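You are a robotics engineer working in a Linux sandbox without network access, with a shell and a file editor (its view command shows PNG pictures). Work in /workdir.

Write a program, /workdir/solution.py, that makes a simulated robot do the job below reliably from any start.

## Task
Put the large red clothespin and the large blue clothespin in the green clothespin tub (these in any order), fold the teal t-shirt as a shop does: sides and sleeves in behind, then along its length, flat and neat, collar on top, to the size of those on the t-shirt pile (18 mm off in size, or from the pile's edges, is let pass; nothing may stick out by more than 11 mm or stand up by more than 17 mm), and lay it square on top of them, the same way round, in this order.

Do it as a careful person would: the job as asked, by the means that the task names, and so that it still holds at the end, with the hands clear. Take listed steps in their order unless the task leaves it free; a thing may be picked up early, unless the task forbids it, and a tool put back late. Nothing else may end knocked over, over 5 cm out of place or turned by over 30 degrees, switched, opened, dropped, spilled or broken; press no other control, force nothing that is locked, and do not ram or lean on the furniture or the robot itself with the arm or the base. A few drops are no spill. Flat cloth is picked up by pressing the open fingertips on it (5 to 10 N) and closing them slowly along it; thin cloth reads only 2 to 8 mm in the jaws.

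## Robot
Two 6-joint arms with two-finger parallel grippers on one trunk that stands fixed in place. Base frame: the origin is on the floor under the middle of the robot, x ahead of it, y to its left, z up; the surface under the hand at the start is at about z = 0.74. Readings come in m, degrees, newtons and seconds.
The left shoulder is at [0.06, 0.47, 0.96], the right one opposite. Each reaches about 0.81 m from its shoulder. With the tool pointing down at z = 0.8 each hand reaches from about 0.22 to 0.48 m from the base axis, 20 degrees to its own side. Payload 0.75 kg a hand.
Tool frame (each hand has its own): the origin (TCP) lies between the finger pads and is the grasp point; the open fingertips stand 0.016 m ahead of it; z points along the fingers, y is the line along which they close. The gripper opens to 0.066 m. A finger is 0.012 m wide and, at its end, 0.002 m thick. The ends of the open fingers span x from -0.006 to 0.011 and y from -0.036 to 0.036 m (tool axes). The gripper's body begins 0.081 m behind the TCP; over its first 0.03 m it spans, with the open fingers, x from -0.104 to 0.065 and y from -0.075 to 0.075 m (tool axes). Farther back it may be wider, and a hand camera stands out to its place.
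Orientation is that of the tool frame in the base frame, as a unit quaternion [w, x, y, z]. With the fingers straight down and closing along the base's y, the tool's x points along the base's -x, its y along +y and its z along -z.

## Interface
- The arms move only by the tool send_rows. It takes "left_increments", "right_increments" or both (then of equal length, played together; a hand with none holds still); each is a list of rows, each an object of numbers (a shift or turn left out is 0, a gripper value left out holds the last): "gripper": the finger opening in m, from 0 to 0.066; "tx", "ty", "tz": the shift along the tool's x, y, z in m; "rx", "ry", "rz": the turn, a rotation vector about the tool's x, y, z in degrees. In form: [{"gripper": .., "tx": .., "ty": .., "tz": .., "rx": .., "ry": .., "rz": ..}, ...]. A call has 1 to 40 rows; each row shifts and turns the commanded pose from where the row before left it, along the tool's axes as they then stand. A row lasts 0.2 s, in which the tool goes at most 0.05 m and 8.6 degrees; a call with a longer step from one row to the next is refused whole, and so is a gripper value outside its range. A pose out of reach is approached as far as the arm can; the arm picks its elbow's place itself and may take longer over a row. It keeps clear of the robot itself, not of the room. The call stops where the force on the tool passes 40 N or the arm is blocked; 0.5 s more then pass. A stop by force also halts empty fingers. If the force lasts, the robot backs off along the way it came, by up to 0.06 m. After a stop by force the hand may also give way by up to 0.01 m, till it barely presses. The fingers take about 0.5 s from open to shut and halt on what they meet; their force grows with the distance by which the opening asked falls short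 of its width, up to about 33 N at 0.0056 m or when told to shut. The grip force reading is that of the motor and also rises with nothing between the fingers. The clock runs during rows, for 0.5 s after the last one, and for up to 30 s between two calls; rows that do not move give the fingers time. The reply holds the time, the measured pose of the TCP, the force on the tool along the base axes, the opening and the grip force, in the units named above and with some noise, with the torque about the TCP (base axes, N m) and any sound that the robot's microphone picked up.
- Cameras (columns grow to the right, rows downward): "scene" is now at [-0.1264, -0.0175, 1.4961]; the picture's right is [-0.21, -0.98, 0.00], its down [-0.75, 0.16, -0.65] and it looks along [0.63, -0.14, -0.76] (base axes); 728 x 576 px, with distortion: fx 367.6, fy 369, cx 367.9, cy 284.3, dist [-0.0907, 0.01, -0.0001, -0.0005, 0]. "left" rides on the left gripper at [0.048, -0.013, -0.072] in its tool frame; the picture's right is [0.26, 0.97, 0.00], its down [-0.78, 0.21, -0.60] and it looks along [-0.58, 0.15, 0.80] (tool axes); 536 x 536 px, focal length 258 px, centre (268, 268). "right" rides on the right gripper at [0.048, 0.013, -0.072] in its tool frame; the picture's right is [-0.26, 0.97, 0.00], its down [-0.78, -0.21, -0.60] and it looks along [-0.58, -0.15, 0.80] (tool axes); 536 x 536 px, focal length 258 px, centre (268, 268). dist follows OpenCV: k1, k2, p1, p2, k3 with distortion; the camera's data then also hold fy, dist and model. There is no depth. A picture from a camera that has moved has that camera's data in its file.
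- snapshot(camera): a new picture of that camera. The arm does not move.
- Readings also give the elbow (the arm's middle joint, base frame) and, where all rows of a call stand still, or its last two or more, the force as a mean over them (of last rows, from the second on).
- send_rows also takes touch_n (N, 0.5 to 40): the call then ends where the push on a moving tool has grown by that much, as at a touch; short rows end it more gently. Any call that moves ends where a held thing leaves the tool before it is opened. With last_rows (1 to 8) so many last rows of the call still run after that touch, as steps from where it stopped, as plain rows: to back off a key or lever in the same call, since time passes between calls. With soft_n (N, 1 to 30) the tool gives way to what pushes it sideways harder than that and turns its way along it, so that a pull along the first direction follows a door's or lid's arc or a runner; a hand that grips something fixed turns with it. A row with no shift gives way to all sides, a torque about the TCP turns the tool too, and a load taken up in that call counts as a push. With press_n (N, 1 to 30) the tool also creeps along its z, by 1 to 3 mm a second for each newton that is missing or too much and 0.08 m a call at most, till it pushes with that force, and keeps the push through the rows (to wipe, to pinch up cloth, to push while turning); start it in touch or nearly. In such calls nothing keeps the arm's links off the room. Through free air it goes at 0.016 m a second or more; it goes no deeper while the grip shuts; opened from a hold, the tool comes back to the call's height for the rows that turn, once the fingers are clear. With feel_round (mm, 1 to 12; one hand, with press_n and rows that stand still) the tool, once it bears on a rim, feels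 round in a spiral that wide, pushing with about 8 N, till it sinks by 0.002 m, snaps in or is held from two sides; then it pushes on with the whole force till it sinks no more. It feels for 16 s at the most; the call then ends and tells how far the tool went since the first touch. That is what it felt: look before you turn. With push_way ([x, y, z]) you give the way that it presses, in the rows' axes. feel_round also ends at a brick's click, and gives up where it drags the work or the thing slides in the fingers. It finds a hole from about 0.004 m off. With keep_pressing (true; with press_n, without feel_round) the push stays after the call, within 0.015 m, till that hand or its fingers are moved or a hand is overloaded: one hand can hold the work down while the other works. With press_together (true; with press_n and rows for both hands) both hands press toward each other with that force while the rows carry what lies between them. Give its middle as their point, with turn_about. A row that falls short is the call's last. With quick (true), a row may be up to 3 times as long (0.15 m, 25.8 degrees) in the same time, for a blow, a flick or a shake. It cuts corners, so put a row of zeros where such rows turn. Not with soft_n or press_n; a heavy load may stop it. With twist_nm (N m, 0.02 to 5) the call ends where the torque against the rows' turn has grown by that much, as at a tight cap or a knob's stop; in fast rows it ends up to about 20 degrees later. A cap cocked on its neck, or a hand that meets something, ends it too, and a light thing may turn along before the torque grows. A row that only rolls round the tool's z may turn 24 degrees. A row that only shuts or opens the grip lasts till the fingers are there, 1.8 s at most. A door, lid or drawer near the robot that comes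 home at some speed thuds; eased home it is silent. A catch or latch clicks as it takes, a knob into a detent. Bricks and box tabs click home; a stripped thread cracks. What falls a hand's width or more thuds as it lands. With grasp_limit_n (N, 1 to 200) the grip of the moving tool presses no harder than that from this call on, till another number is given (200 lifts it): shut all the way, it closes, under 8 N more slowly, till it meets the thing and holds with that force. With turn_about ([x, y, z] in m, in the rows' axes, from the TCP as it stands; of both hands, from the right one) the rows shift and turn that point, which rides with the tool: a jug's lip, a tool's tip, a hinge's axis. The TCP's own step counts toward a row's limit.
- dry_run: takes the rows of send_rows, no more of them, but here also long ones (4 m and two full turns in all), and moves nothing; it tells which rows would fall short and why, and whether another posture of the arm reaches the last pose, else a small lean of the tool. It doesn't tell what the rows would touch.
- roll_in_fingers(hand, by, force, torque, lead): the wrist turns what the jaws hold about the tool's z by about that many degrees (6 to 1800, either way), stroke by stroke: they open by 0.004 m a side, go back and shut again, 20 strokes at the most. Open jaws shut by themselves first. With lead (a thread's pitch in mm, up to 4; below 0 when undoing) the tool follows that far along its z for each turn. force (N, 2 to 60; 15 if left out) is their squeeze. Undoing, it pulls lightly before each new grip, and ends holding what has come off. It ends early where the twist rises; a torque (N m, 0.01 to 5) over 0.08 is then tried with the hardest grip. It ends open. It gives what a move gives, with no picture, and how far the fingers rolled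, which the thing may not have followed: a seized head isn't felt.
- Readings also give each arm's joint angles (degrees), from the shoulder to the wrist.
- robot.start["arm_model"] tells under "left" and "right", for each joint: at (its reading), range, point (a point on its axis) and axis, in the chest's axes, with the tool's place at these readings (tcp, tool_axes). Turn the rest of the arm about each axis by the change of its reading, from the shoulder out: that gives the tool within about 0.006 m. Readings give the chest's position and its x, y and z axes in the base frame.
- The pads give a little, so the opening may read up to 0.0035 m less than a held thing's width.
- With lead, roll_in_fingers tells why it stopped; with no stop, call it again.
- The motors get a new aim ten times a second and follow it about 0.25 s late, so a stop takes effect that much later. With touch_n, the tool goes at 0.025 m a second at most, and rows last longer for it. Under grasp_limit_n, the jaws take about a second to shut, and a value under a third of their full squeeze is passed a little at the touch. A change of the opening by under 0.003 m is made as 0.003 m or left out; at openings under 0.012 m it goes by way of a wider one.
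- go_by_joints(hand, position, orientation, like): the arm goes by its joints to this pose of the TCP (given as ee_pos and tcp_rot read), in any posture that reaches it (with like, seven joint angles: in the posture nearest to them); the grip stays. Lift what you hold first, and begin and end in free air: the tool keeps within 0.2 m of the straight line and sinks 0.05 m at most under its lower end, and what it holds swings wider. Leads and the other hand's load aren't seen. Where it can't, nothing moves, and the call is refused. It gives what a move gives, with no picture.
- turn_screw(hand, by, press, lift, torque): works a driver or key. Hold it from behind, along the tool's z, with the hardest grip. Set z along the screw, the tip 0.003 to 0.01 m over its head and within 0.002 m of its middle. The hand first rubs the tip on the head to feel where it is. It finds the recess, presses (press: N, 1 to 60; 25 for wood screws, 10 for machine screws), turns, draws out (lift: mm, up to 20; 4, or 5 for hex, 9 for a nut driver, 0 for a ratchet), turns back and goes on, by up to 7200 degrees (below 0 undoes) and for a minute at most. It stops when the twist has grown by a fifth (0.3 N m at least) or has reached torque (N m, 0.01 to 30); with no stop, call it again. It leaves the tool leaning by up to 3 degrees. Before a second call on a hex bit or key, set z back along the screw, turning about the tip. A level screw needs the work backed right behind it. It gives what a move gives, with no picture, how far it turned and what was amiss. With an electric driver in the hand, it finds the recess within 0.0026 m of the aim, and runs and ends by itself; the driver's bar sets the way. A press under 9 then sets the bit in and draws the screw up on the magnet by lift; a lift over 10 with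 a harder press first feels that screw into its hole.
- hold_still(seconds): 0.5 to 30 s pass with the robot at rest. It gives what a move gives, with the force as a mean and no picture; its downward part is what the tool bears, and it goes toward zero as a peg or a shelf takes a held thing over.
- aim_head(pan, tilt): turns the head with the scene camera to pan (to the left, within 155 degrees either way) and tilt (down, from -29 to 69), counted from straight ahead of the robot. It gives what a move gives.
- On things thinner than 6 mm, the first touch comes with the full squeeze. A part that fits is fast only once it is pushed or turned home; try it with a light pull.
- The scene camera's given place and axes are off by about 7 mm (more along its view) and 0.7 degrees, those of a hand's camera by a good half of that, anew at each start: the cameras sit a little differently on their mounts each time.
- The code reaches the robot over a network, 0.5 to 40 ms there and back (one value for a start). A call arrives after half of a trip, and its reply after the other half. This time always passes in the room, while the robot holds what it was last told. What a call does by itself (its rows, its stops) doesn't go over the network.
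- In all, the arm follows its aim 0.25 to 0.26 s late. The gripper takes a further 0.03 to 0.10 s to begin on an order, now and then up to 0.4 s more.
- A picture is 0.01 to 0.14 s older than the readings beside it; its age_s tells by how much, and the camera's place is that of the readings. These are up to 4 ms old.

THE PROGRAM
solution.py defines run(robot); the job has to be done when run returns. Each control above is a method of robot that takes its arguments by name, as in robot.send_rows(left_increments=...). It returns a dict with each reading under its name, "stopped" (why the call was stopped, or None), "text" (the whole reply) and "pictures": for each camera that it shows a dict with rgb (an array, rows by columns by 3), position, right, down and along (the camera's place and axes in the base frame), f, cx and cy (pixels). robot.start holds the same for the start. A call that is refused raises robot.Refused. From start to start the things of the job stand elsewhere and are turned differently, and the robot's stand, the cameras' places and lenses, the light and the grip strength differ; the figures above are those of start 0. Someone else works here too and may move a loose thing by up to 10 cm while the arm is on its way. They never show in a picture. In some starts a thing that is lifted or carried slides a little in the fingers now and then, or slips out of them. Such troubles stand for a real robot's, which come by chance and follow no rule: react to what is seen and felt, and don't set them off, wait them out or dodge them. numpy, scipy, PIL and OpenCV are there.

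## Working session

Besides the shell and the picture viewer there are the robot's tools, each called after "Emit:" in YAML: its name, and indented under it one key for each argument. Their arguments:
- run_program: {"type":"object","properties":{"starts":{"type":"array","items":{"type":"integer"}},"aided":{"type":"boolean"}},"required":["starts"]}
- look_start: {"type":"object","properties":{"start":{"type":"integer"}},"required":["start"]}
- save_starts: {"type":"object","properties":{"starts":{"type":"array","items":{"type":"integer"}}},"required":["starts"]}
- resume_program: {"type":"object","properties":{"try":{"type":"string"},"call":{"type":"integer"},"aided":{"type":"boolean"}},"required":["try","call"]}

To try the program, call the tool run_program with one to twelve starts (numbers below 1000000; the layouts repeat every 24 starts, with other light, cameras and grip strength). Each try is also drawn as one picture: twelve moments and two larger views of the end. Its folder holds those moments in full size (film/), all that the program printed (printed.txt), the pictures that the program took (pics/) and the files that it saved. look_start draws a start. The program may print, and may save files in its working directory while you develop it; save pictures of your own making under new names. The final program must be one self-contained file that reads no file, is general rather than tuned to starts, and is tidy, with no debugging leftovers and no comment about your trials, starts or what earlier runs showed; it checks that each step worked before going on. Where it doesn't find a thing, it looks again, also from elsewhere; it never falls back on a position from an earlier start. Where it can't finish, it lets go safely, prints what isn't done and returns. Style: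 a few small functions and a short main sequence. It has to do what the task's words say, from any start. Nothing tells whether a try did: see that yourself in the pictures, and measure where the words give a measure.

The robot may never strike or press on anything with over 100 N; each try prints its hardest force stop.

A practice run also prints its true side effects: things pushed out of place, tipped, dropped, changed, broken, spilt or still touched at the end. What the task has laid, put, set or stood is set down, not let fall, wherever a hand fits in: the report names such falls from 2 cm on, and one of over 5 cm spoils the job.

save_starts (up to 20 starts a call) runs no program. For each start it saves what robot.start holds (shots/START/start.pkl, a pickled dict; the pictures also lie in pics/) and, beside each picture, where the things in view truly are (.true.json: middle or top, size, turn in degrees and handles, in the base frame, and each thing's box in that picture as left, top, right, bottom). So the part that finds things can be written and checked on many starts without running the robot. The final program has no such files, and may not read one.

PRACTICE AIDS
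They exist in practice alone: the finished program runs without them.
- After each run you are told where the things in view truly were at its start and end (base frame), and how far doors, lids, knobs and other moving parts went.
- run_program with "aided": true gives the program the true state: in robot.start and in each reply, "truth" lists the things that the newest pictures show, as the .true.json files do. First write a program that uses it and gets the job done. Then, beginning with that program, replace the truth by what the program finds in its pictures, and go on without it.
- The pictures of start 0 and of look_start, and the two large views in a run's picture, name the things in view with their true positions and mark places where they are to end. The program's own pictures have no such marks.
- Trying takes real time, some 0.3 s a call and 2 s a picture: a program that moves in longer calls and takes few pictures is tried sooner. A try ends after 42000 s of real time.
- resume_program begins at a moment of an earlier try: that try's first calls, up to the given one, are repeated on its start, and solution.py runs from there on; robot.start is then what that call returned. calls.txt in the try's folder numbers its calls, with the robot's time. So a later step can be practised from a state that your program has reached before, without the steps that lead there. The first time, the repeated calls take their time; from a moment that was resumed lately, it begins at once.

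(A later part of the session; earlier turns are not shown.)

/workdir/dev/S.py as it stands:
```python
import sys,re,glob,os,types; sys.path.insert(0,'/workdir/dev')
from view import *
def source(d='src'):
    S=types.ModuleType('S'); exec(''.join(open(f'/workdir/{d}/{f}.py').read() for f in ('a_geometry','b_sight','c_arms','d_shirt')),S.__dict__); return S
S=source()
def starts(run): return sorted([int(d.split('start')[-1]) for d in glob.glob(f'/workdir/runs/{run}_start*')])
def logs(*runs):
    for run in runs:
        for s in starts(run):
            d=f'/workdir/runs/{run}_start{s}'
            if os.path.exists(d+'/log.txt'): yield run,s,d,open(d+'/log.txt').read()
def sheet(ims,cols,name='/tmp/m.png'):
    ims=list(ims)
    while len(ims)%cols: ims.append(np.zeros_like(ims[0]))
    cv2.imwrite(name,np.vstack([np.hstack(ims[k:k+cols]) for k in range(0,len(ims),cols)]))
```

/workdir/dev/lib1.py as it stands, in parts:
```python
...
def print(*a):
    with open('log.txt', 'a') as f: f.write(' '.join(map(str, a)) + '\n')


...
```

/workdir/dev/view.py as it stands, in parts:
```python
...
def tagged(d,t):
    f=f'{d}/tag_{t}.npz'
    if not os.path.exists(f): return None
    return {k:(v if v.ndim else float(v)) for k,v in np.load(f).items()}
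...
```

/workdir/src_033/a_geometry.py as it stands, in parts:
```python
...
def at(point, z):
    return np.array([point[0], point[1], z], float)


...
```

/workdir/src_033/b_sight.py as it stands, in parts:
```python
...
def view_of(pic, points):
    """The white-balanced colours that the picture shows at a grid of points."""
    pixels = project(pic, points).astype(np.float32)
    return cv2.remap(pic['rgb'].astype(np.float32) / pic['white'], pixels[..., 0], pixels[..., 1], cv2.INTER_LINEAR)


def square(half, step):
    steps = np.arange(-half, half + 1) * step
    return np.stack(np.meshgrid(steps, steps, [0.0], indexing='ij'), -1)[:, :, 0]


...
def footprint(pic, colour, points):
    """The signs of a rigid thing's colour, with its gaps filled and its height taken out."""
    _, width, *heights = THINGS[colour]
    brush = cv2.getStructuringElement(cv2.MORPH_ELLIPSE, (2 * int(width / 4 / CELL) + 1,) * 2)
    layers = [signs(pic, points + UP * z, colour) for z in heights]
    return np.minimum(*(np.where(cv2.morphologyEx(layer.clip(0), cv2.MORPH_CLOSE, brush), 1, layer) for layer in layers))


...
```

View /tmp/m.png

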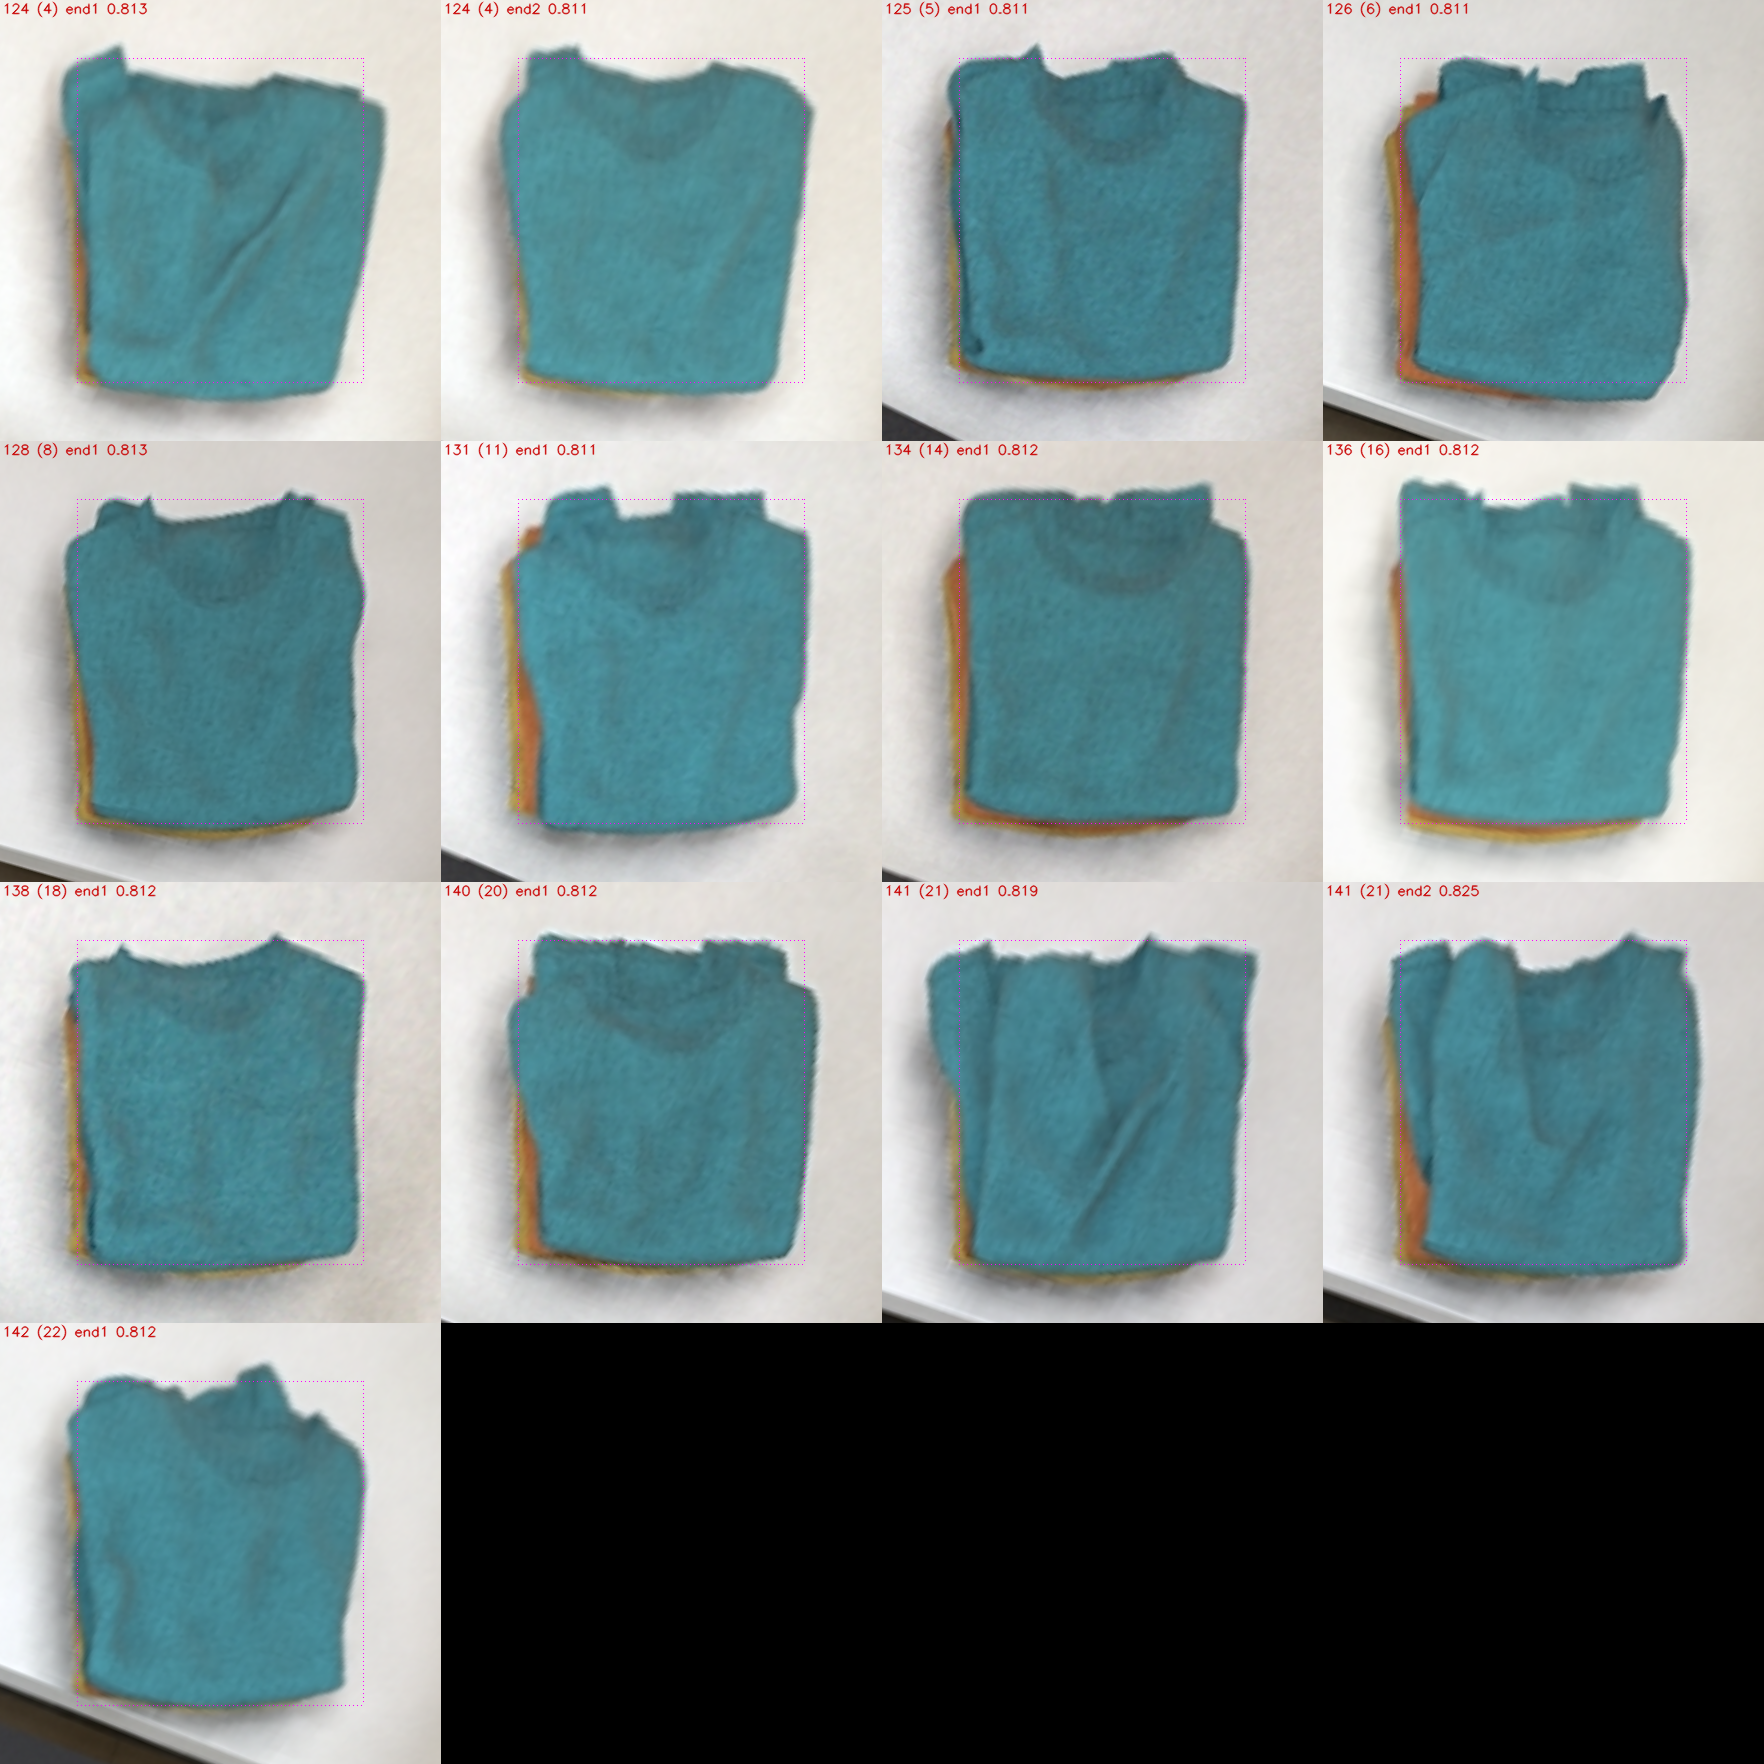

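```bash
cd /workdir; grep -v '!!\|PILE' runs/033_start122/log.txt | sed 's/own=.*top=/top=/' | cut -c1-200 | sed -n '1,12p;45,110p'; echo; sed -n '/snap scene end1/,$p' runs/033_start141/log.txt | grep  'PILE\|push_pile\|box\|put_pile\|pull_off' | cut -c1-220; grep -m3 '<< box' runs/033_start141/log.txt;  grep -m3 'PILE' runs/033_start141/log.txt
```

```text
#2 t=4.3 r=3 l [0.33  0.497 0.997] [ 0  0 -1] err=[ 0 -3 -3] F=[6.6, 0.2, 1.6] w=0.066
#2 t=4.3 r=3 r [ 0.331 -0.496  0.997] [0 0 1] err=[ 1  4 -3] F=[6.1, 0.5, 1.5] w=0.066
#3 snap scene init0 top=0.819  [0. 0. 0.]
<< table_edges [0.252, 0.478]
#4 t=6.6 r=6 r [ 0.596 -0.599  1.115] [ 0 23 -4] err=[-4  1 -5] F=[-12.0, 4.0, -6.8] w=0.066
#5 snap scene seepile0 top=0.819  [0. 0. 0.]
#6 t=9.3 r=8 r [ 0.332 -0.5    0.999] [0 0 1] err=[ 2  0 -1] F=[5.7, -1.8, 2.0] w=0.066
>> stow_pin ['S', 'red', -0.014]
#7 snap scene find0 top=0.819  [0. 0. 0.]
<< locate [[0.616, 0.162, 0.0], -80]
<< in_tub False
#8 snap scene find1 top=0.819  [0. 0. 0.]
#29 t=40.9 r=49 l [0.634 0.153 0.827] [-80  18 -10] err=[ 1 -2 -2] F=[6.1, -3.8, 0.6] w=0.015
#30 t=44.0 r=52 l [0.629 0.156 0.827] [-80  17 -10] err=[ -4   0 -22] F=[3.0, -1.9, -4.1] w=0.0248
#31 snap left stowpinL1 
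<< in_tub True
#32 t=47.4 r=55 l [0.328 0.499 0.998] [ 0  0 -1] err=[-2 -1 -2] F=[6.0, 0.5, 0.8] w=0.0248
#33 snap scene find4 top=0.819  [ 0.001 -0.008  0.   ]
<< locate [[0.612, 0.156, 0.0], -80]
>> carry_tub ['S', [0.671, 0.398, 0.0]]
#34 snap scene find5 top=0.819  [ 0.001 -0.008  0.   ]
<< locate [[0.612, 0.156, 0.0], -80]
#35 t=52.4 r=62 l [0.563 0.145 0.846] [-79   4  -3] err=[-2 -3 -1] F=[-15.2, 8.7, -0.4] w=0.0508
#36 snap scene overtub2 top=0.819  [ 0.001 -0.008  0.   ]
<< locate [[0.612, 0.156, 0.0], -80]
#37 t=53.4 r=64 l [0.563 0.145 0.846] [-79   4  -3] err=[-2 -3 -1] F=[-14.1, 9.9, -0.1] w=0.0508
#38 t=55.7 r=66 l [0.562 0.147 0.778] [-80   2  -2] err=[ -4  -2 -14] F=[5.4, -3.8, -2.6] w=0.002
#39 t=58.3 r=70 l [0.622 0.388 0.777] [-79   3  -3] err=[-2 -1  0] F=[-14.6, 2.5, 6.4] w=0.002
#40 t=59.2 r=71 l [0.621 0.388 0.776] [-80   3  -3] err=[-2 -2 -4] F=[-13.7, 2.5, 1.9] w=0.0354
#41 t=62.4 r=73 l [0.333 0.496 0.994] [-1  0 -1] err=[ 3 -4 -6] F=[5.4, 1.1, 1.5] w=0.0354
#42 snap scene find6 top=0.819  [ 0.001 -0.008  0.   ]
<< locate None
#43 t=65.2 r=79 l [0.419 0.222 1.046] [0 0 0] err=[-1  2 -4] F=[-6.4, 4.8, -2.7] w=0.0354
#44 snap left findL0 
#45 t=67.8 r=81 l [0.332 0.498 0.996] [ 0  0 -1] err=[ 2 -2 -4] F=[6.1, -0.2, 2.4] w=0.0354
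<< locate None
#46 t=70.5 r=84 r [ 0.415 -0.222  1.051] [0 0 0] err=[-5 -2  1] F=[-6.8, -5.7, -3.7] w=0.066
#47 snap right findR0 
#48 t=73.2 r=86 r [ 0.332 -0.498  0.998] [0 0 1] err=[ 2  2 -2] F=[6.2, -0.4, 1.4] w=0.066
<< locate None
MISS carry_tub nothing green is seen
>> put_down []
#49 t=74.8 r=88 l [0.329 0.498 0.996] [ 0 -1 -1] err=[-1 -2 -7] F=[3.1, -0.7, -3.0] w=0.0354
#49 t=74.8 r=88 r [ 0.33  -0.498  0.998] [ 0 -1  1] err=[ 0  2 -5] F=[3.8, 0.0, -1.1] w=0.0352
#50 t=76.2 r=89 l [0.329 0.5   1.001] [ 0  0 -1] err=[-1  0  1] F=[1.1, 0.3, 3.5] w=0.0354
#50 t=76.2 r=89 r [ 0.331 -0.498  1.003] [0 0 1] err=[1 2 3] F=[-0.8, 1.0, 2.8] w=0.0352
>> carry_tub ['S', [0.671, 0.398, 0.0]]
#51 snap scene find7 top=0.819  [ 0.001 -0.008  0.   ]
<< locate None
#52 t=79.0 r=93 l [0.415 0.224 1.046] [0 0 0] err=[-5  4 -4] F=[-6.8, 5.5, -3.1] w=0.0354
#53 snap left findL1 
#54 t=81.6 r=95 l [0.332 0.5   0.996] [ 0  0 -1] err=[ 2  0 -4] F=[6.4, 0.4, 1.9] w=0.0354
<< locate None
#55 t=84.3 r=97 r [ 0.418 -0.222  1.049] [0 0 0] err=[-2 -2 -1] F=[-6.2, -5.7, -4.5] w=0.0352
#56 snap right findR1 
#57 t=86.9 r=100 r [ 0.333 -0.498  0.998] [0 0 1] err=[ 3  2 -2] F=[6.4, 0.6, 2.1] w=0.0352
<< locate None
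MISS carry_tub nothing green is seen
>> put_down []
#58 t=88.6 r=102 l [0.33  0.5   0.995] [ 0 -1 -1] err=[-1  0 -8] F=[3.5, 0.2, -2.4] w=0.0354
#58 t=88.6 r=102 r [ 0.331 -0.498  0.998] [0 0 1] err=[ 1  2 -5] F=[4.0, 0.6, -1.5] w=0.0352
#59 t=90.0 r=103 l [0.333 0.5   0.999] [ 0  0 -1] err=[ 3  0 -1] F=[0.7, 0.6, 1.5] w=0.0354
#59 t=90.0 r=103 r [ 0.331 -0.5    1.002] [0 0 1] err=[1 1 2] F=[0.1, 0.5, 2.4] w=0.0352
>> carry_tub ['S', [0.671, 0.398, 0.0]]
#60 snap scene find8 top=0.819  [ 0.001 -0.008  0.   ]
<< locate None
#61 t=92.8 r=106 l [0.418 0.223 1.046] [0 0 0] err=[-2  3 -4] F=[-8.0, 4.8, -3.8] w=0.0354
#62 snap left findL2 
#63 t=95.4 r=109 l [0.332 0.499 0.994] [ 0  0 -1] err=[ 2 -1 -6] F=[6.6, 0.0, 0.4] w=0.0354
<< locate None
#64 t=98.1 r=111 r [ 0.42  -0.224  1.049] [0 0 0] err=[ 1 -4 -1] F=[-7.0, -5.4, -3.4] w=0.0352
#65 snap right findR2 
#66 t=100.7 r=114 r [ 0.332 -0.496  0.996] [0 0 1] err=[ 2  4 -3] F=[6.4, -0.2, 2.1] w=0.0352
<< locate None
MISS carry_tub nothing green is seen
>> put_down []
#67 t=102.4 r=116 l [0.33  0.499 0.994] [ 0 -1 -1] err=[ 0 -1 -9] F=[2.5, -0.8, -2.3] w=0.0354
#67 t=102.4 r=116 r [ 0.33  -0.496  0.997] [ 0 -1  1] err=[ 0  4 -6] F=[3.6, 0.3, -2.1] w=0.0352

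   PILE end1 {'orange': [[0.47, -0.215, 0.771], -73.0, 0, [0.761, 0.781]], 'yellow': [[0.481, -0.21, 0.75], -75.0, 0, [0.738, 0.762]]}
   PILE checkedges0 {'orange': [[0.47, -0.215, 0.771], -73.0, 0, [0.761, 0.781]], 'yellow': [[0.481, -0.21, 0.75], -75.0, 0, [0.738, 0.762]]}
>> pull_off ['S']
   PILE pulloff0 {'orange': [[0.47, -0.215, 0.771], -73.0, 0, [0.761, 0.781]], 'yellow': [[0.481, -0.21, 0.75], -75.0, 0, [0.738, 0.762]]}
   PILE seepile5 {'orange': [[0.473, -0.219, 0.771], -74.0, 0, [0.761, 0.781]], 'yellow': [[0.484, -0.214, 0.75], -76.0, 0, [0.738, 0.762]]}
<< box [[0.473, -0.221, 0.0], 17.021]
>> put_pile_back ['S']
>> push_pile [[[0.473, -0.221, 0.0], 17.021], [[0.541, -0.367, 0.0], 33.0], 15, 0.003]
   PILE seepile6 {'orange': [[0.542, -0.351, 0.771], -60.0, 0, [0.761, 0.781]], 'yellow': [[0.549, -0.344, 0.75], -61.0, 0, [0.738, 0.762]]}
<< box [[0.544, -0.356, 0.0], 30.466]
>> push_pile [[[0.544, -0.356, 0.0], 30.466], [[0.627, -0.513, 0.0], -2.291], 15, 0.003]
   PILE seepile7 {'orange': [[0.585, -0.499, 0.771], -97.0, 0, [0.761, 0.781]], 'yellow': [[0.594, -0.503, 0.75], -97.0, 0, [0.738, 0.762]]}
<< box [[0.586, -0.504, 0.0], -4.865]
   PILE drawup1 {'orange': [[0.585, -0.499, 0.771], -97.0, 0, [0.761, 0.781]], 'yellow': [[0.594, -0.503, 0.75], -97.0, 0, [0.738, 0.762]]}
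   PILE foldontopile1 {'orange': [[0.585, -0.499, 0.771], -97.0, 0, [0.761, 0.781]], 'yellow': [[0.594, -0.503, 0.75], -97.0, 0, [0.738, 0.762]]}
   PILE seepile8 {'orange': [[0.585, -0.499, 0.771], -97.0, 0, [0.761, 0.781]], 'yellow': [[0.594, -0.503, 0.75], -97.0, 0, [0.738, 0.762]]}
<< box [[0.588, -0.506, 0.0], -4.864]
>> push_pile [[[0.588, -0.506, 0.0], -4.864], [[0.552, -0.361, 0.0], 33.0], 15, 0.003]
   PILE seepile9 {'orange': [[0.541, -0.353, 0.771], -59.0, 0, [0.761, 0.781]], 'yellow': [[0.552, -0.351, 0.75], -61.0, 0, [0.738, 0.762]]}
<< box [[0.545, -0.36, 0.0], 31.701]
>> push_pile [[[0.545, -0.36, 0.0], 31.701], [[0.441, -0.234, 0.0], 17], 15, 0.003]
   PILE seepile10 {'orange': [[0.457, -0.233, 0.771], -71.0, 0, [0.761, 0.781]], 'yellow': [[0.468, -0.23, 0.75], -72.0, 0, [0.738, 0.762]]}
<< box [[0.458, -0.237, 0.0], 19.44]
   PILE drapeevenly2 {'orange': [[0.457, -0.233, 0.771], -71.0, 0, [0.761, 0.781]], 'yellow': [[0.468, -0.23, 0.75], -72.0, 0, [0.738, 0.762]]}
   PILE end2 {'orange': [[0.457, -0.233, 0.771], -71.0, 0, [0.761, 0.781]], 'yellow': [[0.468, -0.23, 0.75], -72.0, 0, [0.738, 0.762]]}
>> put_pile_back ['S']
>> push_pile [[[0.458, -0.237, 0.0], 19.44], [[0.525, -0.373, 0.0], 33.0], 22, 0.011]
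   PILE seepile11 {'orange': [[0.522, -0.37, 0.771], -61.0, 0, [0.761, 0.781]], 'yellow': [[0.532, -0.368, 0.75], -62.0, 0, [0.738, 0.762]]}
<< box [[0.525, -0.381, 0.0], 31.759]
>> push_pile [[[0.525, -0.381, 0.0], 31.759], [[0.627, -0.513, 0.0], -2.291], 22, 0.011]
   PILE seepile12 {'orange': [[0.567, -0.501, 0.771], -97.0, 0, [0.761, 0.781]], 'yellow': [[0.576, -0.509, 0.75], -97.0, 0, [0.738, 0.762]]}
<< box [[0.572, -0.513, 0.0], -2.045]
MISS put_pile_back the pile is not where it stood
>> put_pile_back ['S']
MISS put_pile_back the pile is not where it stood
   PILE puttubback0 {'orange': [[0.567, -0.501, 0.771], -97.0, 0, [0.761, 0.781]], 'yellow': [[0.576, -0.509, 0.75], -97.0, 0, [0.738, 0.762]]}
   PILE final {'orange': [[0.567, -0.501, 0.771], -97.0, 0, [0.761, 0.781]], 'yellow': [[0.576, -0.509, 0.75], -97.0, 0, [0.738, 0.762]]}
<< box [[0.627, -0.513, 0.0], -2.291]
<< box [[0.595, -0.382, 0.0], 27.824]
<< box [[0.554, -0.31, 0.0], 34.077]
   PILE init0 {'orange': [[0.624, -0.509, 0.771], -94.0, 0, [0.761, 0.781]], 'yellow': [[0.633, -0.509, 0.75], -97.0, 0, [0.738, 0.762]]}
   PILE seepile0 {'orange': [[0.624, -0.509, 0.771], -94.0, 0, [0.761, 0.781]], 'yellow': [[0.633, -0.509, 0.75], -97.0, 0, [0.738, 0.762]]}
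   PILE drawup0 {'orange': [[0.624, -0.509, 0.771], -94.0, 0, [0.761, 0.781]], 'yellow': [[0.633, -0.509, 0.75], -97.0, 0, [0.738, 0.762]]}
```

```bash
cd /workdir; cat > /tmp/v2.py <<'E'
import sys; sys.path.insert(0,'/workdir/dev')
from S import *
d='/workdir/runs/033_start122'; ims=[]
for t,c in (('find5',[0.612,0.156]),('find6',[0.668,0.407]),('findL0',[0.668,0.407]),('findR0',[0.668,0.407])):
    p=tagged(d,t); pts=S.at(c,0)-S.square(60,0.002)
    v=S.view_of(p,pts+S.UP*0.76); print(t,p['white'])
    hsv=cv2.cvtColor(cv2.GaussianBlur(v,(0,0),0.8),cv2.COLOR_RGB2HSV); k=(hsv[...,1]>0.3)&(hsv[...,0]>70)&(hsv[...,0]<175)
    if k.any(): print(np.percentile(hsv[k],[5,25,50,75,95],axis=0).round(2).T)
    f=S.footprint(p,'green',pts)
    ims+=[cv2.resize(p['rgb'][:,:,::-1],(484,484)),cv2.resize(np.uint8(np.clip(v*240,0,255))[:,:,::-1],(484,484)),cv2.resize(np.uint8(np.dstack([f*100+120]*3)),(484,484),interpolation=0)]
d='/workdir/runs/033_start126'
ims+=[cv2.resize(tagged(d,'checksideR0')['rgb'][::-1,::-1,::-1],(484,484))]
ims+=[cv2.resize(tagged(f'/workdir/runs/033_start{s}','checksideR0')['rgb'][::-1,::-1,::-1],(484,484)) for s in (136,142,124)]
sheet(ims,4)
E
python3 /tmp/v2.py
```

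```text
find5 [255. 255. 254.]
[[123.46 135.35 137.96 143.14 154.68]
 [  0.33   0.44   0.5    0.59   0.61]
 [  0.27   0.34   0.4    0.47   0.55]]
find6 [255. 255. 254.]
[[117.3  133.03 136.3  141.99 153.07]
 [  0.33   0.43   0.49   0.59   0.61]
 [  0.25   0.34   0.39   0.45   0.54]]
findL0 [199. 191. 185.]
[[124.42 134.5  140.   145.67 154.04]
 [  0.34   0.44   0.52   0.63   0.69]
 [  0.23   0.28   0.34   0.38   0.47]]
findR0 [208. 205. 201.]
```

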